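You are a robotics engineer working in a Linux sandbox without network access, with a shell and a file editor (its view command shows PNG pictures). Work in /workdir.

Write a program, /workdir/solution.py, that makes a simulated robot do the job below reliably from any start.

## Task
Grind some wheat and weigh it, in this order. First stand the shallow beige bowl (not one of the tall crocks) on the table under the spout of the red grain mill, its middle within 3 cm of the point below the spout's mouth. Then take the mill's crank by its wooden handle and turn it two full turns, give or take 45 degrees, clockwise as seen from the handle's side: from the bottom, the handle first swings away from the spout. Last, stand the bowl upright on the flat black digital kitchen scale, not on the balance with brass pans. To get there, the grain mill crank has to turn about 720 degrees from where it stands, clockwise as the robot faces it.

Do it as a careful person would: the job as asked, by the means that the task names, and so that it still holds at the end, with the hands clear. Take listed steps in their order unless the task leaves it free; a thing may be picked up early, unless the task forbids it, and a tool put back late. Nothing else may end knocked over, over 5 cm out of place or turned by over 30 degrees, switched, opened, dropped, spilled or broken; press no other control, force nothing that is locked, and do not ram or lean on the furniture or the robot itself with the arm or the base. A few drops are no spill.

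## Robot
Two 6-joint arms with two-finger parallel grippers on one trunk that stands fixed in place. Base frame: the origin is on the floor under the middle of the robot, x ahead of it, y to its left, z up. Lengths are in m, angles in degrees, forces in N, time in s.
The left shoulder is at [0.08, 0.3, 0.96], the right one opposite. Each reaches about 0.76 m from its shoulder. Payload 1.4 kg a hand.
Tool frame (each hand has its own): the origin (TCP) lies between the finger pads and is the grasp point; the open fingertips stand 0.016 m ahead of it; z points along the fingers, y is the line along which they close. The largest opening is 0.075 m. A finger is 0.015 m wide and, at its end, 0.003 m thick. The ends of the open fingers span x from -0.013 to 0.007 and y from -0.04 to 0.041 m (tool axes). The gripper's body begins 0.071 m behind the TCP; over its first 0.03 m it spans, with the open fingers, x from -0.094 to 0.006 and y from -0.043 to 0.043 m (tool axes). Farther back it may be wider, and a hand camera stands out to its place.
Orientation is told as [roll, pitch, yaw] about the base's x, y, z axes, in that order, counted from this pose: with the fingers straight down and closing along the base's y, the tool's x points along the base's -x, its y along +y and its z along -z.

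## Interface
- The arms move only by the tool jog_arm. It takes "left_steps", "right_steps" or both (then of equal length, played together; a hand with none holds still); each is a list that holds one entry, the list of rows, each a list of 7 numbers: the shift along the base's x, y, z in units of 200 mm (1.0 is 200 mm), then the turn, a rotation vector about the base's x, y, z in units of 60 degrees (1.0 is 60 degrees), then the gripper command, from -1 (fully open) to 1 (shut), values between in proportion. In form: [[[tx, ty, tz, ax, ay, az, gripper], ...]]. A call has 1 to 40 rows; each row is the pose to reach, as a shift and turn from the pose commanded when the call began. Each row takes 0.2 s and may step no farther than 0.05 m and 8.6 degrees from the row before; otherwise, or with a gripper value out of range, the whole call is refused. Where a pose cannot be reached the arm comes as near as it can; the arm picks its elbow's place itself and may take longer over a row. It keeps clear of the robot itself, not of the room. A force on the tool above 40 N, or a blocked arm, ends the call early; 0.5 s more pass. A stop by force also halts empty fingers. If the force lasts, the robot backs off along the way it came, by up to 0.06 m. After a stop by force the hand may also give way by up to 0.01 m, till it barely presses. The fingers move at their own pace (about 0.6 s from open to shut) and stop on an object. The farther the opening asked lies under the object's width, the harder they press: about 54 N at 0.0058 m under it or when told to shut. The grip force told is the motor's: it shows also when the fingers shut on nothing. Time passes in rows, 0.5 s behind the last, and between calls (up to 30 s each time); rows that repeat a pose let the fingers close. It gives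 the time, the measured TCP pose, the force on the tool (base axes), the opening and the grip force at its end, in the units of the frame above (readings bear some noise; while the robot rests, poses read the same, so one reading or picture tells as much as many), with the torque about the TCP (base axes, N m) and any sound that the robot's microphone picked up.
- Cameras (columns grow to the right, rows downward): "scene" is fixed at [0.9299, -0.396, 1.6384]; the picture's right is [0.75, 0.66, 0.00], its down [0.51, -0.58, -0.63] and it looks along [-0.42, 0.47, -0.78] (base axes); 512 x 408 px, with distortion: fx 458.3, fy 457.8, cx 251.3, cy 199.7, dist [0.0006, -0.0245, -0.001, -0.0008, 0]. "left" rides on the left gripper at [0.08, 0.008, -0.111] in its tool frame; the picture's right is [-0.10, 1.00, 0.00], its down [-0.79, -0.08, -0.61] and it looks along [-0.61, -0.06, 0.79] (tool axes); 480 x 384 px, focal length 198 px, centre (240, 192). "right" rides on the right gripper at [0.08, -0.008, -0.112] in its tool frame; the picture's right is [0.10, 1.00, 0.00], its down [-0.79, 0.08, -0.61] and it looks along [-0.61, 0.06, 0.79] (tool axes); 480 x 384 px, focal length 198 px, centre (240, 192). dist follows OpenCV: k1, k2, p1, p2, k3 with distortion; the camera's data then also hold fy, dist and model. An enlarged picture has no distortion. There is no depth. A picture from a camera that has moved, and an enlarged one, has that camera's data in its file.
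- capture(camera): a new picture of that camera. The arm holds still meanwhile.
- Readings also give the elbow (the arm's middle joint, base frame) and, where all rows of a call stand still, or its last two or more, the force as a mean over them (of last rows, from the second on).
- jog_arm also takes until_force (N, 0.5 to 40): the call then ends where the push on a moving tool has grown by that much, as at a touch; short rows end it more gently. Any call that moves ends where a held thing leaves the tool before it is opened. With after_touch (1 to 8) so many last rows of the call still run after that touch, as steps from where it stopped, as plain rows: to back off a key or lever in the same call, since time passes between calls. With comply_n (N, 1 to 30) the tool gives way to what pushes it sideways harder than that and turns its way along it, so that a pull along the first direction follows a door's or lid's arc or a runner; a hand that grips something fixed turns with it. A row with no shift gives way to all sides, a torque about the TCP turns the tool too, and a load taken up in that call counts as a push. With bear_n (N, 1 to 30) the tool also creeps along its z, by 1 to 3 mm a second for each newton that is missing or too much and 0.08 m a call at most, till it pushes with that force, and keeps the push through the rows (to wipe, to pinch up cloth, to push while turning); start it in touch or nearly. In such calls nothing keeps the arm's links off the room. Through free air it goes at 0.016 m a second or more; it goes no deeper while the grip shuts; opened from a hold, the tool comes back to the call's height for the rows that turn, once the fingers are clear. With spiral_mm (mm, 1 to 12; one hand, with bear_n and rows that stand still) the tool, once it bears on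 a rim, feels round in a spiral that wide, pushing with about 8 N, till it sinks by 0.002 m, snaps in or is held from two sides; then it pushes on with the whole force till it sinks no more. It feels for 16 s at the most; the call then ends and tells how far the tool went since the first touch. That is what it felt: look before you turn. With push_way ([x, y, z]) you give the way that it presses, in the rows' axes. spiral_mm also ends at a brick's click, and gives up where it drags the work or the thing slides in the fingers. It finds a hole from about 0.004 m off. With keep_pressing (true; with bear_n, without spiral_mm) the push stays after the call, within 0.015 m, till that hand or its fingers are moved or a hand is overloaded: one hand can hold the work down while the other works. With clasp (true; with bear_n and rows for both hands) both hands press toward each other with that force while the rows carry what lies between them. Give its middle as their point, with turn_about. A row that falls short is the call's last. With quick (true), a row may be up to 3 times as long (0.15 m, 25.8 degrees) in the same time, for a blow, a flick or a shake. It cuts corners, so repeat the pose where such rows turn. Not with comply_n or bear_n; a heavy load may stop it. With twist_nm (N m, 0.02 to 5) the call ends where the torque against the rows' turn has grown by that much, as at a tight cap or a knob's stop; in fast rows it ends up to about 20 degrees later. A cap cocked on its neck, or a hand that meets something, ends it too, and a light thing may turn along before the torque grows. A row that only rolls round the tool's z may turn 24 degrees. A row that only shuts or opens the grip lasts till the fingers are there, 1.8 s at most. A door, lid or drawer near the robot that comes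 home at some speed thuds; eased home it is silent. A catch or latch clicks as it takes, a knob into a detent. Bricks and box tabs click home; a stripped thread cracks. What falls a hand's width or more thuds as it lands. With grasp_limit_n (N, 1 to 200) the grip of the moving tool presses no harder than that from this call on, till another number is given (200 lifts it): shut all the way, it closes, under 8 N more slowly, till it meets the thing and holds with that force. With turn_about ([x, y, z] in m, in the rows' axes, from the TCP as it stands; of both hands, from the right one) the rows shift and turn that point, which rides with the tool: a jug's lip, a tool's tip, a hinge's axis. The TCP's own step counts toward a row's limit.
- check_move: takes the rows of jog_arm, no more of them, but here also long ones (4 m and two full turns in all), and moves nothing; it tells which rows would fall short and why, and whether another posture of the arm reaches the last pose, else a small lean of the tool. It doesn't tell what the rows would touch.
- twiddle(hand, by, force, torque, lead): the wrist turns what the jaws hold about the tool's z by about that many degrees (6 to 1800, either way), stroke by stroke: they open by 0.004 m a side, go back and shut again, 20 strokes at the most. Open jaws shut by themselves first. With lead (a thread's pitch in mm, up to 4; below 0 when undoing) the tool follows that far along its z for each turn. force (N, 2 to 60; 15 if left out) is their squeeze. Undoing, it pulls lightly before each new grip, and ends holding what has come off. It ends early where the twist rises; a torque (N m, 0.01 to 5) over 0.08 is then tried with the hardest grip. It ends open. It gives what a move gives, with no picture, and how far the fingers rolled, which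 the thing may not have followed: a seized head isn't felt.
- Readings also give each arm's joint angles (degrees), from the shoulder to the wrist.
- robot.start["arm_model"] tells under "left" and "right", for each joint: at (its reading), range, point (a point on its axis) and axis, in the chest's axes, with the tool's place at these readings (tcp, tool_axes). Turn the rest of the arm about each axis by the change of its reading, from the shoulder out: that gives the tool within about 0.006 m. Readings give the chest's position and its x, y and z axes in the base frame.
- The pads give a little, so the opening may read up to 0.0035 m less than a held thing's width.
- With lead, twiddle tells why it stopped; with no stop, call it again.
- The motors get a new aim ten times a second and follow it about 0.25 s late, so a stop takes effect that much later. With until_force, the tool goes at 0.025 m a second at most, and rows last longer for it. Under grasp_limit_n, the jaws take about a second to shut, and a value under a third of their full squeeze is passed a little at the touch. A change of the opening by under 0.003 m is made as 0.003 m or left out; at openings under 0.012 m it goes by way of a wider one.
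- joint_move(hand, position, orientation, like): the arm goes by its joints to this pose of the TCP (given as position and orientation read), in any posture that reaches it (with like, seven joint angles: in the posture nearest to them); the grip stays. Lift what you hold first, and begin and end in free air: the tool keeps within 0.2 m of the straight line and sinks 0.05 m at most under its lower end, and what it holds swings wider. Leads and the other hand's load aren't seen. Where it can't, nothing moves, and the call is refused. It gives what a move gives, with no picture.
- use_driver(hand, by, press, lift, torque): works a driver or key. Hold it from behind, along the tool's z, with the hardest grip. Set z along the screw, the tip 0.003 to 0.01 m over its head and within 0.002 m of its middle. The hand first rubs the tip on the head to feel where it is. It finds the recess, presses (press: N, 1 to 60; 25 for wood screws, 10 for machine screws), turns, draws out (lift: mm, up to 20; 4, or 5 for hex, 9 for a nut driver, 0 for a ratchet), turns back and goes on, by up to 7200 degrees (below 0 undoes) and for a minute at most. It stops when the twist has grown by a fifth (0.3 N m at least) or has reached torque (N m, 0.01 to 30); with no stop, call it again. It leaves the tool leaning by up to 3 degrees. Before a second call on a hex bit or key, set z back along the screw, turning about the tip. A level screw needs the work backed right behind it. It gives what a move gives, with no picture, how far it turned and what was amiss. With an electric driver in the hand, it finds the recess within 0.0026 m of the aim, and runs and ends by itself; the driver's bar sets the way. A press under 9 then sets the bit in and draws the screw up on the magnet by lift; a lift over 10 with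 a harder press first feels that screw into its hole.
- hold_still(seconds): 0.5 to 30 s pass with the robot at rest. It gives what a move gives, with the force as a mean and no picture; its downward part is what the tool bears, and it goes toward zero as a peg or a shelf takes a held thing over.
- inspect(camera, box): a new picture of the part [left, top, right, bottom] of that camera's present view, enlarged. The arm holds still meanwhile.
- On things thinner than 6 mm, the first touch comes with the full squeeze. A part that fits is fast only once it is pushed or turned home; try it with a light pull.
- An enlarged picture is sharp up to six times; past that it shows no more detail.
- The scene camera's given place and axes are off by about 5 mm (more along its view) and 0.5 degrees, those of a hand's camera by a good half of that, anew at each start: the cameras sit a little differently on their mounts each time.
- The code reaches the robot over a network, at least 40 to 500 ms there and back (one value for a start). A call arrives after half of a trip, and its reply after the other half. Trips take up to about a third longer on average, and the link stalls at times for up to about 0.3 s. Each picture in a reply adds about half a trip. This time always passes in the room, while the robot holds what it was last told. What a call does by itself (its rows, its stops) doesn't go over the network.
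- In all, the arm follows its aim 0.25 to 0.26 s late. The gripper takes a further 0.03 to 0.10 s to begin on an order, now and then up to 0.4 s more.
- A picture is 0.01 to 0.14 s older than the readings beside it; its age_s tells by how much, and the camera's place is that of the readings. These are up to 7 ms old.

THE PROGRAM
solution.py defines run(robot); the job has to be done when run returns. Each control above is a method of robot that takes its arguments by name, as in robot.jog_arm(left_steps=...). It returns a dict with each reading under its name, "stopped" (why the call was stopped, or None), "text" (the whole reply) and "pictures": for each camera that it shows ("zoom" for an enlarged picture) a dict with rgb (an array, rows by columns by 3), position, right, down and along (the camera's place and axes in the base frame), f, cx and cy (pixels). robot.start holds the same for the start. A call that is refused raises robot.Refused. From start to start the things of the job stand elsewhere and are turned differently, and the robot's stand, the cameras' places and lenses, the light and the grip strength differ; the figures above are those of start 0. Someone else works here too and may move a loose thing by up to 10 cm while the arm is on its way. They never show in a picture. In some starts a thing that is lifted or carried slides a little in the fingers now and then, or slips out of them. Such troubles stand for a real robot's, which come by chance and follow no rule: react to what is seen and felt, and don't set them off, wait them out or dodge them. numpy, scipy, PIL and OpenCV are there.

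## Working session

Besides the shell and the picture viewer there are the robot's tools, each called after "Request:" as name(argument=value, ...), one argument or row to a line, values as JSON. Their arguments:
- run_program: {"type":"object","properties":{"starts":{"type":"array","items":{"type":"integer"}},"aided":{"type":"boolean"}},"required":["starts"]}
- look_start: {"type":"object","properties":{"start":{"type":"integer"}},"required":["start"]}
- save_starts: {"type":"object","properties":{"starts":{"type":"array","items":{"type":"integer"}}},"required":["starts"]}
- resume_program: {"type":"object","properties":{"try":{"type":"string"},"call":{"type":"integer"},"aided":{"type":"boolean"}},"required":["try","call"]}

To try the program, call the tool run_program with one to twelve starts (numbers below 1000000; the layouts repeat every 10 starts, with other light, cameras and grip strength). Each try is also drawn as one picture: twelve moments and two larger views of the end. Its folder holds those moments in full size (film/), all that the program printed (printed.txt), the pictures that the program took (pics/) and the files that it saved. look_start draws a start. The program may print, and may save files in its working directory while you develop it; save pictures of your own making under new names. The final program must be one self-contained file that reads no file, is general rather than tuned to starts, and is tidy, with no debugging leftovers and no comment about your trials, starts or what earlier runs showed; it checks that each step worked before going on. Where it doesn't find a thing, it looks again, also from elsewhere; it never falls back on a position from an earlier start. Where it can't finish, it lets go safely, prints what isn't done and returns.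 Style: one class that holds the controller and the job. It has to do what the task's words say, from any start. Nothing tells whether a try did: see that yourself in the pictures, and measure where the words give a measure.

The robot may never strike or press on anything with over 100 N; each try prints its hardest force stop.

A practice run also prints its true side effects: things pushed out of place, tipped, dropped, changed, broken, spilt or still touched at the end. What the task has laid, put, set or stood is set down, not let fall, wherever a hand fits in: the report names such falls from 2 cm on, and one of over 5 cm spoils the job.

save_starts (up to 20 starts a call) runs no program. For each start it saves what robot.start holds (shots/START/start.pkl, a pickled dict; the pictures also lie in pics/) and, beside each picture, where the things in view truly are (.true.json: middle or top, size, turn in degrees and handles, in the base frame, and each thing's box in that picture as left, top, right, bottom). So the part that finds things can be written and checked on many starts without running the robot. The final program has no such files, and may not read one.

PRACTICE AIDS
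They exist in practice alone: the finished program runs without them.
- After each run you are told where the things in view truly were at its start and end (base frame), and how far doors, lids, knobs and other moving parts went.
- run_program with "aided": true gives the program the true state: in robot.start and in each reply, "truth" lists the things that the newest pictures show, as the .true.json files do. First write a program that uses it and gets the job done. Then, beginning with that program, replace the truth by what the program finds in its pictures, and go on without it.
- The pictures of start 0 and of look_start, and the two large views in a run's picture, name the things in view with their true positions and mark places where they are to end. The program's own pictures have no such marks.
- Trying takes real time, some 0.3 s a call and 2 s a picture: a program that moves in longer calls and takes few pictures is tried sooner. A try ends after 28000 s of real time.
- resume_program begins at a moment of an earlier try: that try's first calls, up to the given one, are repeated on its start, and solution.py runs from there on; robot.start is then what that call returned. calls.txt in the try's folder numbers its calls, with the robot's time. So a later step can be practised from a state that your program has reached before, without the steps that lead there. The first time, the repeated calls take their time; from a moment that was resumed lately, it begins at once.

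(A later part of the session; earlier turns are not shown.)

Request:
run_program(
  starts=[114,111,113,115,119],
)

```text
start 114: the program ran to its end; ended at 330 s after 129 calls; force stops 0; side effects: none; picture: runs/027_start114/film.png
truly, at the start (base frame, m): flour bowl middle [0.904, -0.306, 0.871], turned -161.0 degrees; grain mill catching spot top [0.704, -0.159, 0.84], turned -135.0 degrees; grain mill crank middle [0.66, 0.061, 0.952], turned to -0.0 degrees (shut 0.0, open 360.0); kitchen scale pan top [0.543, -0.337, 0.858], turned 45.0 degrees; kitchen scale middle [0.556, -0.349, 0.849], turned 45.0 degrees; kitchen scale tare button middle [0.655, -0.371, 0.859], slid to -0.0 (shut 0.0, open 0.002)
truly, at the end (base frame, m): flour bowl middle [0.533, -0.33, 0.889], turned -171.0 degrees; grain mill catching spot top [0.704, -0.159, 0.84], turned -135.0 degrees; grain mill crank middle [0.656, 0.057, 0.953], turned to 716.2 degrees (shut 0.0, open 360.0); kitchen scale pan top [0.543, -0.337, 0.858], turned 45.0 degrees; right balance tray middle [0.223, -0.796, 0.958], turned to 0.0 degrees (shut -12.0, open 12.0); balance beam middle [0.311, -0.707, 0.921], turned to -0.0 degrees (shut -9.0, open 9.0); half kilo weight middle [0.028, -0.792, 0.87], turned -135.0 degrees; left balance tray middle [0.399, -0.619, 0.958], turned to 0.0 degrees (shut -12.0, open 12.0); kitchen balance middle [0.311, -0.707, 0.92], turned -135.0 degrees; two hundred gram weight middle [-0.018, -0.838, 0.862], turned -135.0 degrees; two hundred gram weight middle [-0.057, -0.877, 0.862], turned -135.0 degrees
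truly, parts that move: grain mill crank turns from 0 (shut) to 360 (open) degrees: -0 at the start, -0.2 to 716.2 on the way, 716.2 at the end; kitchen scale tare button slides from 0 (shut) to 2 (open) mm: -0 at the start, -0 to -0 on the way, -0 at the end; utensil drawer slides from 0 (shut) to 319 (open) mm: 0 at the start, 0 to 0 on the way, 0 at the end; left balance tray turns from -12 (shut) to 12 (open) degrees: 0 at the start, 0 to 0 on the way, 0 at the end; soap drawer slides from 0 (shut) to 190 (open) mm: 0 at the start, 0 to 0 on the way, 0 at the end; right balance tray turns from -12 (shut) to 12 (open) degrees: 0 at the start, 0 to 0 on the way, 0 at the end; balance beam turns from -9 (shut) to 9 (open) degrees: -0 at the start, -0 to -0 on the way, -0 at the end
The wheat is ground and the bowl stands on the scale.

start 111: the program ran to its end; ended at 402 s after 158 calls; force stops 0; side effects: none; picture: runs/027_start111/film.png
truly, at the start (base frame, m): flour bowl middle [0.669, 0.251, 0.871], turned -67.0 degrees; grain mill catching spot top [0.66, 0.335, 0.84], turned -90.0 degrees; grain mill crank middle [0.474, 0.46, 0.952], turned to -0.0 degrees (shut 0.0, open 360.0); kitchen scale pan top [0.615, 0.03, 0.858], turned 90.0 degrees; kitchen scale middle [0.633, 0.03, 0.849], turned 90.0 degrees; half kilo weight middle [0.63, -0.59, 0.87], turned -90.0 degrees; kitchen balance middle [0.77, -0.33, 0.92], turned -90.0 degrees; balance beam middle [0.77, -0.33, 0.921], turned to -0.0 degrees (shut -9.0, open 9.0); kitchen scale tare button middle [0.719, 0.085, 0.859], slid to -0.0 (shut 0.0, open 0.002); left balance tray middle [0.77, -0.205, 0.958], turned to 0.0 degrees (shut -12.0, open 12.0); utensil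 drawer middle [0.736, 0.107, 0.712], slid to 0.0 (shut 0.0, open 0.319); tool drawer middle [0.736, -0.53, 0.712], slid to 0.0 (shut 0.0, open 0.319)
truly, at the end (base frame, m): flour bowl middle [0.609, 0.042, 0.889], turned -53.0 degrees; grain mill catching spot top [0.66, 0.335, 0.84], turned -90.0 degrees; grain mill crank middle [0.474, 0.451, 0.953], turned to 714.4 degrees (shut 0.0, open 360.0); kitchen scale pan top [0.615, 0.03, 0.858], turned 90.0 degrees
truly, parts that move: grain mill crank turns from 0 (shut) to 360 (open) degrees: -0 at the start, -0.1 to 714.4 on the way, 714.4 at the end; balance beam turns from -9 (shut) to 9 (open) degrees: -0 at the start, -0 to -0 on the way, -0 at the end; kitchen scale tare button slides from 0 (shut) to 2 (open) mm: -0 at the start, -0 to -0 on the way, -0 at the end; left balance tray turns from -12 (shut) to 12 (open) degrees: 0 at the start, 0 to 0 on the way, 0 at the end; utensil drawer slides from 0 (shut) to 319 (open) mm: 0 at the start, 0 to 0 on the way, 0 at the end; tool drawer slides from 0 (shut) to 319 (open) mm: 0 at the start, 0 to 0 on the way, 0 at the end
The wheat is ground and the bowl stands on the scale.

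start 113: the program ran to its end; ended at 364 s after 154 calls; force stops 0; side effects: none; picture: runs/027_start113/film.png
truly, at the start (base frame, m): flour bowl middle [0.721, -0.156, 0.871], turned -167.0 degrees; grain mill catching spot top [0.704, -0.088, 0.84], turned -135.0 degrees; grain mill crank middle [0.66, 0.132, 0.952], turned to -0.0 degrees (shut 0.0, open 360.0); kitchen scale pan top [0.536, -0.273, 0.858], turned 45.0 degrees; kitchen scale middle [0.549, -0.286, 0.849], turned 45.0 degrees; kitchen scale tare button middle [0.648, -0.308, 0.859], slid to -0.0 (shut 0.0, open 0.002); left balance tray middle [0.4, -0.548, 0.958], turned to 0.0 degrees (shut -12.0, open 12.0); utensil drawer middle [0.596, -0.304, 0.712], slid to 0.0 (shut 0.0, open 0.319); kitchen balance middle [0.311, -0.636, 0.92], turned -135.0 degrees; balance beam middle [0.311, -0.636, 0.921], turned to -0.0 degrees (shut -9.0, open 9.0)
truly, at the end (base frame, m): flour bowl middle [0.536, -0.263, 0.889], turned 167.0 degrees; grain mill catching spot top [0.704, -0.088, 0.84], turned -135.0 degrees; grain mill crank middle [0.656, 0.127, 0.953], turned to 716.1 degrees (shut 0.0, open 360.0); right balance tray middle [0.223, -0.725, 0.958], turned to 0.0 degrees (shut -12.0, open 12.0); half kilo weight middle [0.028, -0.721, 0.87], turned -135.0 degrees; balance beam middle [0.311, -0.636, 0.921], turned to -0.0 degrees (shut -9.0, open 9.0); left balance tray middle [0.4, -0.548, 0.958], turned to 0.0 degrees (shut -12.0, open 12.0); kitchen balance middle [0.311, -0.636, 0.92], turned -135.0 degrees; two hundred gram weight middle [-0.018, -0.767, 0.862], turned -135.0 degrees; two hundred gram weight middle [-0.057, -0.806, 0.862], turned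 -135.0 degrees; hundred gram weight middle [-0.092, -0.841, 0.858], turned -135.0 degrees; tool drawer middle [0.146, -0.754, 0.712], slid to 0.0 (shut 0.0, open 0.319)
truly, parts that move: grain mill crank turns from 0 (shut) to 360 (open) degrees: -0 at the start, -0 to 716.2 on the way, 716.1 at the end; kitchen scale tare button slides from 0 (shut) to 2 (open) mm: -0 at the start, -0 to -0 on the way, -0 at the end; left balance tray turns from -12 (shut) to 12 (open) degrees: 0 at the start, 0 to 0 on the way, 0 at the end; utensil drawer slides from 0 (shut) to 319 (open) mm: 0 at the start, 0 to 0 on the way, 0 at the end; balance beam turns from -9 (shut) to 9 (open) degrees: -0 at the start, -0 to -0 on the way, -0 at the end; right balance tray turns from -12 (shut) to 12 (open) degrees: 0 at the start, 0 to 0 on the way, 0 at the end; dial turns from 0 (shut) to 355 (open) degrees: 0 at the start, 0 to 0 on the way, 0 at the end; tool drawer slides from 0 (shut) to 319 (open) mm: 0 at the start, 0 to 0 on the way, 0 at the end
The wheat is ground and the bowl stands on the scale.

start 115: the program ran to its end; ended at 336 s after 127 calls; force stops 0; side effects: none; picture: runs/027_start115/film.png
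truly, at the start (base frame, m): flour bowl middle [0.728, -0.472, 0.871], turned -109.0 degrees; grain mill catching spot top [0.562, -0.301, 0.84], turned -135.0 degrees; grain mill crank middle [0.519, -0.081, 0.952], turned to -0.0 degrees (shut 0.0, open 360.0); kitchen scale pan top [0.406, -0.576, 0.858], turned 45.0 degrees; left balance tray middle [0.258, -0.76, 0.958], turned to 0.0 degrees (shut -12.0, open 12.0); kitchen scale middle [0.419, -0.588, 0.849], turned 45.0 degrees; kitchen balance middle [0.17, -0.849, 0.92], turned -135.0 degrees; balance beam middle [0.17, -0.848, 0.921], turned to -0.0 degrees (shut -9.0, open 9.0); kitchen scale tare button middle [0.518, -0.61, 0.859], slid to -0.0 (shut 0.0, open 0.002); right balance tray middle [0.081, -0.937, 0.958], turned to 0.0 degrees (shut -12.0, open 12.0)
truly, at the end (base frame, m): flour bowl middle [0.408, -0.557, 0.889], turned -130.0 degrees; grain mill catching spot top [0.562, -0.301, 0.84], turned -135.0 degrees; grain mill crank middle [0.517, -0.083, 0.952], turned to 718.2 degrees (shut 0.0, open 360.0); left balance tray middle [0.258, -0.76, 0.958], turned to 0.0 degrees (shut -12.0, open 12.0); balance beam middle [0.17, -0.848, 0.921], turned to -0.0 degrees (shut -9.0, open 9.0); kitchen balance middle [0.17, -0.849, 0.92], turned -135.0 degrees; kitchen scale middle [0.419, -0.588, 0.849], turned 45.0 degrees; right balance tray middle [0.081, -0.937, 0.958], turned to 0.0 degrees (shut -12.0, open 12.0)
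truly, parts that move: grain mill crank turns from 0 (shut) to 360 (open) degrees: -0 at the start, -0 to 718.2 on the way, 718.2 at the end; left balance tray turns from -12 (shut) to 12 (open) degrees: 0 at the start, 0 to 0 on the way, 0 at the end; balance beam turns from -9 (shut) to 9 (open) degrees: -0 at the start, -0 to -0 on the way, -0 at the end; kitchen scale tare button slides from 0 (shut) to 2 (open) mm: -0 at the start, -0 to -0 on the way, -0 at the end; right balance tray turns from -12 (shut) to 12 (open) degrees: 0 at the start, 0 to 0 on the way, 0 at the end; coffee mill crank turns from 0 (shut) to 360 (open) degrees: 0 at the start, 0 to 0 on the way, 0 at the end; utensil drawer slides from 0 (shut) to 319 (open) mm: 0 at the start, 0 to 0 on the way, 0 at the end
The wheat is ground and the bowl stands on the scale.

start 119: the program ran to its end; ended at 387 s after 184 calls; force stops 1, the hardest at 40 N; side effects: none; picture: runs/027_start119/film.png
truly, at the start (base frame, m): flour bowl middle [0.823, -0.273, 0.871], turned -8.0 degrees; grain mill catching spot top [0.739, -0.124, 0.84], turned -135.0 degrees; grain mill crank middle [0.696, 0.096, 0.952], turned to -0.0 degrees (shut 0.0, open 360.0); kitchen scale pan top [0.489, -0.305, 0.858], turned 45.0 degrees; kitchen scale middle [0.502, -0.318, 0.849], turned 45.0 degrees; kitchen scale tare button middle [0.602, -0.34, 0.859], slid to -0.0 (shut 0.0, open 0.002); utensil drawer middle [0.631, -0.339, 0.712], slid to 0.0 (shut 0.0, open 0.319); left balance tray middle [0.435, -0.583, 0.958], turned to 0.0 degrees (shut -12.0, open 12.0); kitchen balance middle [0.346, -0.672, 0.92], turned -135.0 degrees
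truly, at the end (base frame, m): flour bowl middle [0.485, -0.301, 0.889], turned -11.0 degrees; grain mill catching spot top [0.739, -0.124, 0.84], turned -135.0 degrees; grain mill crank middle [0.693, 0.094, 0.952], turned to 717.6 degrees (shut 0.0, open 360.0); kitchen scale pan top [0.489, -0.305, 0.858], turned 45.0 degrees; right balance tray middle [0.258, -0.76, 0.958], turned to 0.0 degrees (shut -12.0, open 12.0); half kilo weight middle [0.064, -0.757, 0.87], turned -135.0 degrees; balance beam middle [0.346, -0.672, 0.921], turned to -0.0 degrees (shut -9.0, open 9.0); two hundred gram weight middle [0.018, -0.803, 0.862], turned -135.0 degrees; left balance tray middle [0.435, -0.583, 0.958], turned to 0.0 degrees (shut -12.0, open 12.0); kitchen balance middle [0.346, -0.672, 0.92], turned -135.0 degrees; two hundred gram weight middle [-0.021, -0.841, 0.862], turned -135.0 degrees; hundred gram weight middle [-0.057, -0.877, 0.858], turned -135.0 degrees
truly, parts that move: grain mill crank turns from 0 (shut) to 360 (open) degrees: -0 at the start, -1.4 to 717.6 on the way, 717.6 at the end; kitchen scale tare button slides from 0 (shut) to 2 (open) mm: -0 at the start, -0 to -0 on the way, -0 at the end; utensil drawer slides from 0 (shut) to 319 (open) mm: 0 at the start, 0 to 0 on the way, 0 at the end; left balance tray turns from -12 (shut) to 12 (open) degrees: 0 at the start, 0 to 0 on the way, 0 at the end; dial turns from 0 (shut) to 355 (open) degrees: 0 at the start, 0 to 0 on the way, 0 at the end; balance beam turns from -9 (shut) to 9 (open) degrees: -0 at the start, -0 to -0 on the way, -0 at the end; right balance tray turns from -12 (shut) to 12 (open) degrees: 0 at the start, 0 to 0 on the way, 0 at the end; soap drawer slides from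 0 (shut) to 190 (open) mm: 0 at the start, 0 to 0 on the way, 0 at the end
The wheat is ground and the bowl stands on the scale.
```

```bash
cd /workdir; ls; ls runs | tail -12; diff solution.py dev/sol.py && echo same; wc solution.py
```

```text
__pycache__
dev
pics
runs
shots
solution.py
start0
025_start14
025_start4
025_start44
025_start64
026_start24
026_start64
026_start74
027_start111
027_start113
027_start114
027_start115
027_start119
same
 1236  7802 65274 solution.py
```

```bash
cd /workdir; cat solution.py
```

```text
"""Grind wheat and weigh it: bowl under the spout, two turns of the crank, bowl onto the scale.

Poses are 4 x 4 matrices, lengths metres, angles radians. Things are found by fitting their
outlines to the scene camera's picture. Before each grip the same fit in the hand's own camera
tells how far the hand truly is from where it is read.
"""
import cv2
import numpy as np
from scipy.optimize import least_squares
from scipy.sparse.csgraph import dijkstra
from scipy.spatial.distance import cdist
from scipy.spatial.transform import Rotation

DEG = np.pi / 180
AHEAD, LEFT, UP = np.eye(3)
SIDES = {"left": 1, "right": -1}
OTHER = {"left": "right", "right": "left"}
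ROW_UNITS = np.repeat([0.2, 60 * DEG], 3)
FINGERS_DOWN = np.diag([-1.0, 1.0, -1.0])

# The arms.
SHOULDER_JOINT = np.array([0.06, 0.3, 0.96])
UPPER_ARM, FOREARM, WRIST, HAND, TCP_OFFSET = 0.264, 0.2522, 0.074, 0.1664, 0.0438
ELBOW_STRAIGHT = 13.77 * DEG
JOINT_LOW = np.array([-148, -88, 2, -88, 8, -118]) * DEG
JOINT_HIGH = np.array([148, 118, 175, 88, 172, 118]) * DEG
JOINT_FRICTION = np.array([0.15, 0.55, 0.35, 0.3, 0.2, 0.2]) * DEG
JOINT_LEVER = np.array([0.55, 0.55, 0.45, 0.25, 0.2, 0.12])
PARKING = np.array([(-swing, lift, 75 - lift, 65, 90, 0)
                    for swing in (10, 35, 60, 85) for lift in (-30, -55)]) * DEG
LOOKOUTS = np.array([(swing, -20, 100, 84, 90, 0) for swing in (10, -25, 45)]) * DEG
WIDE_OPEN = 0.075
FINGER = np.array([(0.006, 0, 0.016), (-0.004, 0.003, 0.016), (0.002, 0, -0.07),
                   (-0.094, 0, -0.055), (0.002, 0.026, -0.052), (-0.094, 0.026, -0.055)])
PALM = np.array([(x, y, z) for x in (0, -0.094) for y in (-0.044, 0.044) for z in (-0.068, -0.11)])

# Round parts are cones: (one end, other end, their radii, which end circles show as edges).
# The mill's frame: origin on the crank's axle, x along it over the table, z up.
TABLE_HEIGHT, TABLE_DEPTH = 0.84, 0.6
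AXLE_HEIGHT = 0.2
MILL_CAP = ((0.109, 0, 0), (0.117, 0, 0), (0.037, 0.037), (1, 1))
HOPPER = ((0.06, 0, 0.025), (0.06, 0, 0.1255), (0.033, 0.0603), (0, 1))
MILL_CLAMP = [((0.017, -0.029, -0.2), (0.082, 0.029, -0.191)),
              ((0.004, -0.0135, -0.285), (0.0145, 0.0135, -0.189))]
MILL = [((-0.002, 0, 0), (0.109, 0, 0), (0.0325, 0.0325), (1, 0)), MILL_CAP,
        ((-0.024, 0, 0), (-0.002, 0, 0), (0.0085, 0.0085), (1, 0)), HOPPER,
        ((0.088, -0.0196, -0.009), (0.12, -0.09, -0.03), (0.012, 0.012), (0, 0)),
        ((0.12, -0.09, -0.03), (0.144, -0.119, -0.06), (0.012, 0.012), (0, 1)),
        ((0.045, 0, -0.19), (0.0467, 0, -0.12), (0.014, 0.014), (0, 0)),
        ((0.0467, 0, -0.12), (0.058, 0, -0.025), (0.014, 0.014), (0, 0))]
CRANK = [((-0.0814, 0, -0.12), (-0.0732, 0, -0.12), (0.0082, 0.013), (1, 1)),
         ((-0.0732, 0, -0.12), (-0.0378, 0, -0.12), (0.013, 0.012), (0, 0)),
         ((-0.0378, 0, -0.12), (-0.0186, 0, -0.12), (0.012, 0.0057), (0, 0)),
         ((-0.015, 0, 0), (-0.015, -0.016, -0.04), (0.0045, 0.0045), (0, 0)),
         ((-0.015, -0.016, -0.04), (-0.015, 0.016, -0.079), (0.0045, 0.0045), (0, 0)),
         ((-0.015, 0.016, -0.079), (-0.015, 0, -0.12), (0.0045, 0.0045), (0, 0))]
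HANDLE = np.array([-0.056, 0, -0.12])

# The bowl's and the scale's frames stand on the table; the scale's x points to its display.
BOWL_RADIUS, BOWL_HEIGHT, WALL_LEAN = 0.075, 0.061, 15 * DEG
BOWL_PROFILE = [(0.041, 0), (0.054, 0.01), (0.0635, 0.022), (0.0695, 0.04), (BOWL_RADIUS, 0.06)]
BOWL_BULK = [((0, 0, 0), (0, 0, BOWL_HEIGHT), (0.058, BOWL_RADIUS), (0, 0))]
SCALE_CORNER = np.array([0.11, 0.085, 0.018])

# The bowl's goals: where it is to stand in the frame of the mill or the scale, and how exactly.
PLACES = {"mill": np.array([0.152, -0.125, -AXLE_HEIGHT]), "scale": np.array([-0.016, 0, 0.018])}
TOLERANCES = {"mill": 0.013, "scale": 0.019}

# Boxes to keep out of: the robot's own, and in the mill's frame the table, whatever stands at
# the back of it, and whatever adjoins its end.
TRUNK = [((-0.07, -0.45, 0), (0.16, 0.45, 0.86)), ((-0.07, -0.025, 0), (-0.02, 0.025, 2))]
SHOULDER = [((0.06, 0.3, 0.86), (0.06, 0.3, 1.0), (0.09, 0.062), (0, 0))]
PARKED_ARM = ((0, 0.13, 0.86), (0.14, 0.6, 1.3))
TABLE = ((0.015, -3, -2), (2, 0.07, -AXLE_HEIGHT))
SURROUNDINGS = [((0.49, -3, -2), (2, 3, 0.05)), ((0.15, 0.1, -2), (2, 3, 0.3))]


def unit(vector):
    return vector / np.maximum(np.linalg.norm(vector, axis=-1, keepdims=True), 1e-12)


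def shifted(vector):
    """Pose(s) that shift by the vector(s)."""
    vector = np.asarray(vector, float)
    pose = np.tile(np.eye(4), vector.shape[:-1] + (1, 1))
    pose[..., :3, 3] = vector
    return pose


def turned(axis, angle=1.0):
    """Pose(s) that turn about the axis by the angle(s), times the axis' length."""
    vector = np.multiply.outer(angle, np.asarray(axis, float))
    pose = shifted(0 * vector)
    matrices = Rotation.from_rotvec(vector.reshape(-1, 3)).as_matrix()
    pose[..., :3, :3] = matrices.reshape(vector.shape + (3,))
    return pose


def carried(pose, points):
    """Points given in the pose's frame, in the frame around it."""
    return points @ np.swapaxes(pose[..., :3, :3], -1, -2) + (
        pose[..., None, :3, 3] if pose.ndim > 2 else pose[:3, 3])


def local(pose, points):
    """Points in the pose's own frame."""
    return (points - pose[:3, 3]) @ pose[:3, :3]


def difference(start, end):
    """The shift and the rotation vector, in base axes, from one pose to another."""
    turn = Rotation.from_matrix(end[:3, :3] @ start[:3, :3].T).as_rotvec()
    return np.r_[end[:3, 3] - start[:3, 3], turn]


def stepped(pose, step, about=None):
    """The pose shifted by step[:3] and turned by step[3:] about a point (else its origin)."""
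    about = pose[:3, 3] if about is None else about
    return shifted(about + step[:3]) @ turned(step[3:6]) @ shifted(-about) @ pose


def ramp(value, zero, one):
    return np.clip((value - zero) / (one - zero), 0, 1)


def ring(radius, height, count):
    angle = np.linspace(0, 2 * np.pi, count, endpoint=False)
    return np.column_stack([radius * np.cos(angle), radius * np.sin(angle), np.full(count, height)])


def box_gap(points, low, high):
    """Signed distance of points from a box."""
    beyond = np.maximum(np.asarray(low) - points, points - np.asarray(high))
    return np.linalg.norm(np.maximum(beyond, 0), axis=-1) + np.minimum(beyond.max(-1), 0)


def cone_gap(points, cones):
    """Signed distance of points from the nearest of some cones."""
    gap = np.full(points.shape[:-1], np.inf)
    for start, end, radii, _ in cones:
        axis = np.subtract(end, start)
        length = np.linalg.norm(axis)
        offset = points - start
        along = offset @ (axis / length)
        across = np.sqrt(np.maximum((offset * offset).sum(-1) - along * along, 0))
        side = across - np.interp(along, [0, length], radii)
        cap = np.maximum(-along, along - length)
        gap = np.minimum(gap, np.minimum(np.maximum(side, cap), 0)
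                         + np.hypot(np.maximum(side, 0), np.maximum(cap, 0)))
    return gap


def shadowed(points, eye, centres, radii):
    """Which points lie behind any of the balls, seen from the eye."""
    offset = centres - points[:, None]
    along = np.einsum("pbk,pk->pb", offset, unit(eye - points))
    return ((along > 0) & (along < np.linalg.norm(eye - points, axis=1)[:, None])
            & ((offset ** 2).sum(2) - along ** 2 < radii ** 2)).any(1)


def corners(low, high):
    return np.array(np.meshgrid(*zip(low, high))).reshape(3, -1).T


def cone_points(cone):
    """Points round both ends of a cone."""
    axis = unit(np.subtract(cone[1], cone[0]))
    aside = unit(np.cross(axis, LEFT))
    out = ring(1, 0, 10) @ np.array([aside, np.cross(axis, aside), axis])
    return np.concatenate([end + radius * out for end, radius in zip(cone[:2], cone[2])])


def placed(pose, cones):
    return [(*carried(pose, np.array(cone[:2], float)), *cone[2:]) for cone in cones]


BOWL_SURFACE = np.concatenate([ring(radius, height, 72) for radius, height in BOWL_PROFILE])
SCALE_SURFACE = np.concatenate([corner + ring(0.012, 0, 16) for corner in corners(
    (0.014, 0.014, 0) - SCALE_CORNER * [1, 1, -0.2], SCALE_CORNER - (0.014, 0.014, 0.001))])
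SCALE_DISPLAY = ring(0.009, 0.018, 8) + [0.086, -0.004, 0]

# Points that have each thing's colour, and points around it that don't.
SQUARE = ring(1, 0, 24) / abs(ring(1, 0, 24)).max(1, keepdims=True)
PROBES = {
    "mill": (np.concatenate([np.linspace(*MILL[k][:2], 4) for k in (0, 4, 5, 6, 7)]),
             np.r_[ring(0.03, 0.1, 4), ring(0.11, 0.03, 8), ring(0.08, -0.14, 8)] + 0.055 * AHEAD),
    "bowl": (np.r_[ring(0.03, BOWL_HEIGHT, 8), ring(0.062, BOWL_HEIGHT, 16)],
             ring(0.092, BOWL_HEIGHT, 24)),
    "scale": (np.r_[0.5 * SQUARE[::3], SQUARE] * (SCALE_CORNER - 0.015) + 0.015 * UP,
              SQUARE * (SCALE_CORNER + 0.02) + 0.01 * UP)}

# Pinches of the bowl's wall. They differ in the place round the rim, in style (which finger is
# inside, how far the hand leans along the wall) and in tipping: a hand that has to stretch out
# flatter than the wall stands tips the bowl as the fingers shut, and rights it on the way.
PINCH_OPENING, PINCH_HEIGHT, CARRYING_HEIGHT, DROOP = 0.05, 0.054, 0.04, 0.025
PINCH_GRID = (10, 14, 72)
PINCH_STEPS = np.indices(PINCH_GRID).reshape(3, -1)
TIPPINGS, STYLES, RIM_PLACES = PINCH_STEPS[0] * 7 * DEG, PINCH_STEPS[1], PINCH_STEPS[2] * 5 * DEG
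PINCHES = (turned(UP, RIM_PLACES) @ shifted([BOWL_RADIUS - 0.002, 0, BOWL_HEIGHT])
           @ turned(LEFT, WALL_LEAN + TIPPINGS)
           @ shifted(np.outer(0.015 * np.sin(TIPPINGS), AHEAD) - 0.008 * UP)
           @ turned(unit(AHEAD + LEFT), np.pi) @ turned(UP, STYLES // 7 * np.pi)
           @ turned(LEFT, -(5 + STYLES % 7 * 10) * DEG) @ shifted(0.005 * AHEAD))
PINCHES_ALOFT = shifted(np.outer(-CARRYING_HEIGHT * ramp(TIPPINGS, 0, 42 * DEG), UP)) @ PINCHES
TIPPING_EASE = np.where(TIPPINGS > 0, 0.9 - TIPPINGS / (140 * DEG), 1)
# The bowl is round, so the hand may swivel it as it goes: which pinches may follow on which.
PINCH_CHANGES = np.array([(-righting, 0, swivel)
                          for righting in (0, 1) for swivel in (0, 1, -1, 2, -2)])
NEXT_PINCHES = np.ravel_multi_index(PINCH_STEPS[:, None] + PINCH_CHANGES.T[..., None], PINCH_GRID,
                                    mode=("clip", "clip", "wrap"))


def off_the_rim(poses, part=1.0):
    """Poses on the way to and from pinches: back along the middle line of the three-cornered
    fingers, and higher up the flatter the hand lies."""
    back = turned(LEFT, 22 * DEG) @ shifted(-0.08 * part * UP) @ turned(LEFT, -22 * DEG)
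    rise = 0.03 * part * ramp(abs(poses[..., 2, 1]), 0.5, 0.95)
    return shifted(np.multiply.outer(rise, UP)) @ poses @ back


# Grips of the crank's handle from its free end, with the crank at the bottom.
HANDLE_IN_HAND = np.array([-0.012, 0, -0.01])
HANDLE_GRIPS = np.array([shifted(HANDLE) @ turned(AHEAD, roll * DEG)
                         @ turned(LEFT, (90 + lean) * DEG) @ shifted(-HANDLE_IN_HAND)
                         for roll in range(0, 360, 10) for lean in range(-20, 41, 10)])
HANDLE_LEANS = abs(np.arcsin(HANDLE_GRIPS[:, 0, 0]) / DEG + 20)
BACKED_OFF = shifted(-0.07 * UP)
FULL_TURNS = 720 * DEG


class GrindAndWeigh:
    """Finds the things, plans the arms' ways and does the job."""

    def __init__(self, robot):
        self.robot = robot
        self.reading = robot.start
        self.aim = {hand: self.read_pose(hand) for hand in SIDES}
        self.opening = dict.fromkeys(SIDES, WIDE_OPEN)
        self.error = dict.fromkeys(SIDES, (np.eye(4), np.eye(4)))
        self.lead = dict.fromkeys(SIDES, np.zeros(6))
        self.things = {}
        self.scene_shift = np.zeros(3)
        self.crank_angle = 0.0
        self.beyond_scale = []
        self.disliked_grips = {hand: 0.003 * HANDLE_LEANS for hand in SIDES}
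        self.parked, self.looked = set(), set()
        self.random = np.random.default_rng(0)

    # ------------------------------------------------------------------ the arms' geometry

    @staticmethod
    def forward(hand, joints):
        """The tool's pose, and shoulder, elbow, the two wrist joints and the wrist motor."""
        side = SIDES[hand]
        swing, lift, elbow, pitch, bend, roll = np.moveaxis(joints[..., None], -2, 0)
        out = AHEAD * np.cos(swing) - side * LEFT * np.sin(swing)

        def leaning(angle):
            return out * np.sin(angle) + UP * np.cos(angle)

        shoulder = SHOULDER_JOINT * [1, side, 1] + 0.02 * out
        middle = shoulder + UPPER_ARM * leaning(lift)
        wrist = middle + FOREARM * leaning(lift + elbow - ELBOW_STRAIGHT)
        link, below = leaning(lift + elbow + pitch), leaning(lift + elbow + pitch + np.pi / 2)
        knuckle = wrist + WRIST * link
        z = link * np.sin(bend) - side * np.cross(UP, out) * np.cos(bend)
        x = below * np.cos(roll) - side * np.cross(z, below) * np.sin(roll)
        pose = shifted(knuckle + HAND * z + TCP_OFFSET * x)
        pose[..., :3, :3] = np.stack([x, np.cross(z, x), z], -1)
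        return pose, (shoulder, middle, wrist, knuckle, knuckle - 0.06 * below)

    @staticmethod
    def inverse(hand, pose):
        """The joint angles for tool pose(s), and how much reach is left over."""
        side = SIDES[hand]
        x, z = pose[..., :3, 0], pose[..., :3, 2]
        knuckle = pose[..., :3, 3] - HAND * z - TCP_OFFSET * x - SHOULDER_JOINT * [1, side, 1]
        out = unit(knuckle * [1, 1, 0])
        lean = (np.arctan2((z * out).sum(-1), z[..., 2]) + np.pi / 2) % (2 * np.pi) - np.pi / 2
        far = (knuckle * out).sum(-1) - 0.02 - WRIST * np.sin(lean)
        high = knuckle[..., 2] - WRIST * np.cos(lean)
        span = np.hypot(far, high)
        fold = np.arccos(np.clip((span ** 2 - UPPER_ARM ** 2 - FOREARM ** 2)
                                 / (2 * UPPER_ARM * FOREARM), -1, np.cos(4 * DEG)))
        lift = np.arctan2(far, high) - np.arctan2(FOREARM * np.sin(fold),
                                                  UPPER_ARM + FOREARM * np.cos(fold))
        below = out * np.cos(lean)[..., None] - UP * np.sin(lean)[..., None]
        joints = [-side * np.arctan2(out[..., 1], out[..., 0]), lift, fold + ELBOW_STRAIGHT,
                  lean - lift - fold - ELBOW_STRAIGHT,
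                  np.arccos(np.clip(-side * (z * np.cross(UP, out)).sum(-1), -1, 1)),
                  -side * np.arctan2((x * np.cross(z, below)).sum(-1), (x * below).sum(-1))]
        return np.stack(joints, -1), UPPER_ARM + FOREARM - span

    def read_pose(self, hand):
        pose = shifted(self.reading[hand + "_position"])
        turn = Rotation.from_euler("xyz", self.reading[hand + "_orientation"], degrees=True)
        pose[:3, :3] = turn.as_matrix() @ FINGERS_DOWN
        return pose

    def read_joints(self, hand):
        return np.delete(self.reading[hand + "_joint angles"], 2) * DEG

    def truly(self, hand, read):
        """Where the hand is among the things when it is read at this pose."""
        shift, turn = self.error[hand]
< truncated lines 306-941 >
...).argmax()]

    def plan_carry(self, hand, way, tipping=0.0, held=None):
        """The least ease on a way, and the best pinch at each of its poses, after a held one."""
        count = np.count_nonzero(TIPPINGS <= tipping)
        ease = self.ease(hand, way[:, None] @ PINCHES_ALOFT[:count], 0.01, ["bowl"])
        ease = np.minimum(ease, ease * TIPPING_EASE[:count])
        upright = self.pinch_ease(hand, way[-1])
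        ease[-1] = np.r_[upright, np.full(count - len(upright), -1)]
        if held is None:
            ease[0] = self.pinch_ease(hand, way[0], tipping)
        whim = self.random.uniform(0.88, 1, PINCH_GRID[1])[STYLES[:count]]
        costs = np.exp(-6 * ease * whim)
        total, choices = 8 * costs[-1], []
        for index in reversed(range(len(way) - 1)):
            changes = 1 if index in (0, len(way) - 2) else len(PINCH_CHANGES)
            swivelling = 0.004 * PINCH_CHANGES[:changes, 2:] ** 2
            options = total[NEXT_PINCHES[:changes, :count]] + swivelling
            choices.insert(0, NEXT_PINCHES[options.argmin(0), np.arange(count)])
            total = options.min(0) + costs[index] * (8 if index == 0 else 1)
        pinches = [total.argmin() if held is None else held]
        for choice in choices:
            pinches.append(choice[pinches[-1]])
        return ease[np.arange(len(way)), pinches].min(), pinches

    def stopover(self, end):
        """A free place on the table for changing the pinch or the hand on the way to the end."""
        def easiest(bowl, tipping=0.0):
            eases = np.array([self.pinch_ease(hand, bowl, tipping) for hand in SIDES])
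            return eases.reshape((len(SIDES), -1) + PINCH_GRID[1:]).max((1, 3))

        start = self.things["bowl"]
        here, there = easiest(start, self.needed_tipping()), easiest(shifted(end))
        grid = np.mgrid[0.09:0.4:0.04, -0.32:-0.04:0.04, -AXLE_HEIGHT:0].reshape(3, -1).T
        places = carried(self.things["mill"], grid)
        gaps = self.room(places[:, None] + BOWL_SURFACE[::6], ["bowl", "table"])
        places = places[gaps.min(1) > 0.02]
        if len(places) == 0:
            return end
        costs = [sum(np.exp(-6 * np.minimum(between, ease).max()) for ease in (here, there))
                 for between in map(easiest, shifted(places))]
        return places[np.argmin(costs + 0.1 * cdist(places, [start[:3, 3], end]).sum(1))]

    def face_bowl(self, hand, pose):
        """Go to a pose near the bowl and take the hand's bearings. False if the bowl has moved."""
        if not self.go(hand, pose, PINCH_OPENING) or not self.stays("bowl"):
            return False
        if self.correct(hand, "bowl"):
            return self.settle(hand, pose, 0.006)
        self.spot(self.picture(hand), "bowl")
        return False

    def holds_bowl(self, hand):
        return 0.001 < self.reading[hand + "_grip_width"] < 0.016

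    def pinch(self, hand, pose, tipping):
        """Go in to a pose on the rim and shut the fingers. True if they hold the bowl's wall.

        A flat hand has little room to either side of the wall, so it takes a second look."""
        for part in (0.45, 0) if tipping > 20 * DEG else (0,):
            joints, slack = self.inverse(hand, self.as_read(hand, off_the_rim(pose, part)))
            near = self.truly(hand, self.forward(hand, joints)[0])
            if slack < -0.02 or not self.move(hand, [near], 0.01) or not self.settle(hand, near):
                return False
            if part > 0 and not self.correct(hand, "bowl", doubt=0.25):
                return False
        self.grip(hand, 0)
        return self.holds_bowl(hand)

    def hover(self, hand, poses):
        """Lift the bowl and carry it through the poses. False if that was stopped or it is lost."""
        self.lead[hand][2] = max(self.lead[hand][2], DROOP)
        for part in np.split(poses, [1, len(poses) // 2]):
            if not self.move(hand, part, pace=0.01) or not self.holds_bowl(hand):
                return False
            self.settle(hand, part[-1])
        return self.holds_bowl(hand)

    def set_down(self, hand):
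        """Lower the carried bowl till it stands, and take the load off the arm."""
        floor = self.floor_below(self.things["bowl"][:3, 3])
        descent = self.whereabouts(hand)[2, 3] - floor - PINCH_HEIGHT
        self.play(hand, [shifted(-descent * UP) @ self.read_pose(hand)], pace=0.005)
        self.relax(hand)

    def deliver(self, hand, way, pinches, goal):
        """Carry the held bowl along the way and stand it at the end. Before letting go, make up
        for any slide in the fingers. Follow a scale that has moved, or else take the bowl back."""
        slide = np.eye(4)
        for _ in range(4):
            poses = way @ PINCHES_ALOFT[pinches] @ slide
            if not self.hover(hand, poses[1:-1]):
                apart = (poses - self.whereabouts(hand))[:, :3, 3]
                self.things["bowl"] = way[np.linalg.norm(apart, axis=1).argmin()]
                break
            self.things["bowl"] = way[-2]
            moved = goal == "scale" and not self.stays("scale")
            if not moved:
                self.set_down(hand)
                self.things["bowl"] = way[-1]
                if (goal is None or not self.holds_bowl(hand)
                        or not self.locate(self.picture("scene"), "bowl", way[-1])
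                        or self.bowl_stands(goal, 0.7)):
                    return
            pinch = self.things["bowl"] @ PINCHES[pinches[-1]]
            slide = np.linalg.inv(pinch) @ self.whereabouts(hand)
            onward = self.bowl_way(self.place(goal))
            ease, following = self.plan_carry(hand, onward, held=pinches[-1])
            if ease > 0.1:
                way, pinches = onward, following
            elif moved:
                way, pinches, goal = way[::-1], pinches[::-1], None
            else:
                return
        if self.holds_bowl(hand):
            self.set_down(hand)

    def carry_bowl(self, hand, way, pinches, goal):
        """Pinch the bowl's wall, take the bowl along the way and let go."""
        first = way[0] @ PINCHES[pinches[0]]
        if self.face_bowl(hand, off_the_rim(first)):
            if self.pinch(hand, first, TIPPINGS[pinches[0]]):
                self.deliver(hand, way, pinches, goal)
            self.grip(hand, PINCH_OPENING)
            self.move(hand, [off_the_rim(self.whereabouts(hand))], pace=0.01)

    def place(self, goal):
        """The place below the mill's spout, or the middle of the scale's pan."""
        return carried(self.things[goal], PLACES[goal])

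    def bowl_stands(self, goal, leniency):
        bowl = self.things["bowl"]
        miss = np.linalg.norm(bowl[:3, 3] - self.place(goal))
        return miss < leniency * TOLERANCES[goal] and bowl[2, 2] > np.cos(DEG)

    def doubt_distance(self):
        """The scene camera may put the bowl a little beyond reach when it is not. Suppose so
        until the nearer hand's own camera has had a look."""
        bowl = self.things["bowl"]
        slack, hand = max((self.inverse(hand, bowl @ PINCHES)[1].max(), hand) for hand in SIDES)
        if -0.035 < slack < 0 and hand not in self.looked:
            toward = unit((bowl[:3, 3] - SHOULDER_JOINT * [1, SIDES[hand], 1]) * [1, 1, 0])
            self.error[hand] = shifted(-slack * toward), np.eye(4)

    def best_carry(self, end):
        """The ease of carrying the bowl to a place with the better hand, and how to do it."""
        way, tipping = self.bowl_way(end), self.needed_tipping()
        (ease, pinches), hand = max((self.plan_carry(hand, way, tipping), hand) for hand in SIDES)
        return ease, (hand, way, pinches)

    def bring_bowl(self, goal):
        """Stand the bowl at the goal, again till it is seen there with the hands away."""
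        relays = 0
        for attempt in range(12):
            self.find("bowl", "scale")
            if self.bowl_stands(goal, 1 + 0.07 * attempt):
                return
            self.doubt_distance()
            ease, carry = self.best_carry(self.place(goal))
            heading = goal
            if ease < (0.25 if relays < 2 else 0.05):
                relayed, relay = self.best_carry(self.stopover(self.place(goal)))
                if relayed > max(ease, 0) and (relayed > 1.4 * ease or ease < 0.05):
                    ease, carry, heading, relays = relayed, relay, None, relays + 1
            if ease <= 0:
                raise RuntimeError("the bowl is out of reach")
            self.carry_bowl(*carry, heading)
            for hand in SIDES:
                self.park(hand)
        raise RuntimeError("the bowl could not be stood in its place")

    # ------------------------------------------------------------------ the crank

    def plan_stroke(self, last_hand):
        """The next stroke's hand, grip and end angle, such that the rest can be done as well.

        The handle is fast on the crank, and a wrist can't follow it for a whole turn.
        Let go near the level, the crank would sink by its own weight."""
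        grid = 10 * DEG
        poses = self.holding(HANDLE_GRIPS, np.arange(36)[:, None] * grid)
        held = np.array([self.ease(hand, poses, 0.026, ["crank"]) for hand in SIDES])
        free = np.min([[self.ease(hand, near, WIDE_OPEN, ["crank"]) for hand in SIDES]
                       for near in (poses, poses @ BACKED_OFF)], 0)
        dislike = [self.disliked_grips[hand] + 0.1 * (hand != last_hand) for hand in SIDES]
        final = round(FULL_TURNS / grid)
        now = min(round(self.crank_angle / grid), final - 1)
        stops = list(range(now + 1, final + 1))
        costs, strokes = {final: 0}, {}
        for start in reversed([now] + stops[:-1]):
            costs[start] = np.inf
            for end in (k for k in stops if start < k <= start + 22):
                ease = np.minimum(held[:, np.arange(start, end + 2) % 36].min(1),
                                  np.minimum(free[:, start % 36], free[:, end % 36]))
                ease -= dislike
                side, grip = np.unravel_index(ease.argmax(), ease.shape)
                sinking = ramp(abs(np.sin(end * grid)), 0.75, 0.94)
                cost = costs[end] + 1 + 30 * np.exp(-7 * ease.max()) + 12 * sinking ** 2
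                if cost < costs[start]:
                    costs[start] = cost
                    strokes[start] = list(SIDES)[side], HANDLE_GRIPS[grip], end * grid
        return strokes[now]

    def felt_angle(self, hand, near):
        """The crank's angle by the place of the hand that holds it."""
        _, y, z = local(self.things["mill"], carried(self.whereabouts(hand), HANDLE_IN_HAND))
        return near + (np.arctan2(y, -z) - near + np.pi) % (2 * np.pi) - np.pi

    def holding(self, grip, angle):
        """The hand's pose(s) with this grip of the handle when the crank is at the angle(s)."""
        return self.things["mill"] @ turned(AHEAD, angle) @ grip

    def wind(self, hand, grip, end):
        """Lead the handle round till the crank is felt to be at an angle, or doesn't follow."""
        aimed, turning = self.crank_angle, True
        while turning and self.crank_angle < end - 3 * DEG and aimed < end + 25 * DEG:
            if aimed < end:
                target = min(end, aimed + 140 * DEG)
            else:
                target = aimed + end - self.crank_angle
            angles = np.linspace(aimed, target, int((target - aimed) / (6 * DEG)) + 2)
            turning = self.move(hand, self.holding(grip, angles[1:]))
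            aimed, self.crank_angle = target, self.felt_angle(hand, (aimed + target) / 2)
            turning &= self.holds_handle(hand) and aimed - self.crank_angle < 30 * DEG

    def holds_handle(self, hand):
        return 0.017 < self.reading[hand + "_grip_width"] < 0.034

    def stroke(self, hand, grip, end):
        """Take the handle, turn the crank on to an angle, let go and look where it stands."""
        start = self.holding(grip, self.crank_angle)
        self.move(hand, [start @ BACKED_OFF])
        self.settle(hand, start @ BACKED_OFF, 0.006)
        if self.move(hand, [start], pace=0.012) and self.settle(hand, start):
            self.grip(hand, 0)
            if self.holds_handle(hand):
                self.wind(hand, grip, end)
                self.relax(hand)
            self.grip(hand, WIDE_OPEN)
        self.move(hand, [self.whereabouts(hand) @ BACKED_OFF], pace=0.012)
        self.correct(hand, "mill")

    def grind(self):
        """Turn the crank twice round, stroke by stroke, with the bowl under the spout."""
        hand = "left"
        for _ in range(30):
            before = self.crank_angle
            if before > FULL_TURNS - 15 * DEG:
                return
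            hand, grip, end = self.plan_stroke(hand)
            arrived = self.go(hand, self.holding(grip, before) @ BACKED_OFF, WIDE_OPEN)
            if not self.stays("bowl", 0.008):
                self.bring_bowl("mill")
                continue
            if arrived and self.correct(hand, "mill") and abs(self.crank_angle - before) < 12 * DEG:
                self.stroke(hand, grip, end)
            if self.crank_angle < (before + end) / 2:
                alike = np.einsum("gij,ij->g", HANDLE_GRIPS[:, :3, :3], grip[:3, :3]) > 2.7
                self.disliked_grips[hand] += 0.2 * alike
        raise RuntimeError("the crank could not be turned all the way")

    # ------------------------------------------------------------------ the job

    def look_around(self):
        self.find("mill")
        self.find("bowl", "scale")
        scale = local(self.things["mill"], carried(self.things["scale"], SCALE_SURFACE))
        self.beyond_scale = [((0.08, -3, -2), (2, scale[:, 1].min() - 0.04, -0.04))]

    def withdraw(self):
        """Let go of whatever is held and take both hands away."""
        for hand in SIDES:
            if self.opening[hand] < PINCH_OPENING:
                if self.holds_bowl(hand):
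                    self.set_down(hand)
                self.grip(hand, PINCH_OPENING)
                self.move(hand, [self.whereabouts(hand) @ BACKED_OFF], pace=0.01)
            self.park(hand)

    def work(self):
        steps = [("finding the mill, the bowl and the scale", self.look_around),
                 ("standing the bowl under the spout", lambda: self.bring_bowl("mill")),
                 ("turning the crank twice", self.grind),
                 ("standing the bowl on the scale", lambda: self.bring_bowl("scale"))]
        for index, (_, step) in enumerate(steps):
            try:
                step()
            except (RuntimeError, self.robot.Refused) as trouble:
                left_over = "; ".join(name for name, _ in steps[index:])
                print(f"Stopped: {trouble}. Not done: {left_over}.")
                self.withdraw()
                return
        print("The wheat is ground and the bowl stands on the scale.")


def run(robot):
    GrindAndWeigh(robot).work()
```

```bash
cd /workdir; ls runs/027_start119 runs/027_start119/film; cat runs/027_start119/printed.txt; grep -n -i "stop\|force" runs/027_start119/calls.txt | head; head -5 runs/027_start119/calls.txt
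```

```text
runs/027_start119:
calls.txt
film
film.png
pics
printed.txt
solution.py

runs/027_start119/film:
00_0s.png
01_20s.png
02_38s.png
03_68s.png
04_104s.png
05_130s.png
06_171s.png
07_207s.png
08_282s.png
09_342s.png
10_366s.png
11_387s.png
The wheat is ground and the bowl stands on the scale.
1 0.1 s capture
2 1.4 s capture
3 2.1 s capture
4 8.9 s jog_arm
5 14.3 s jog_arm
```

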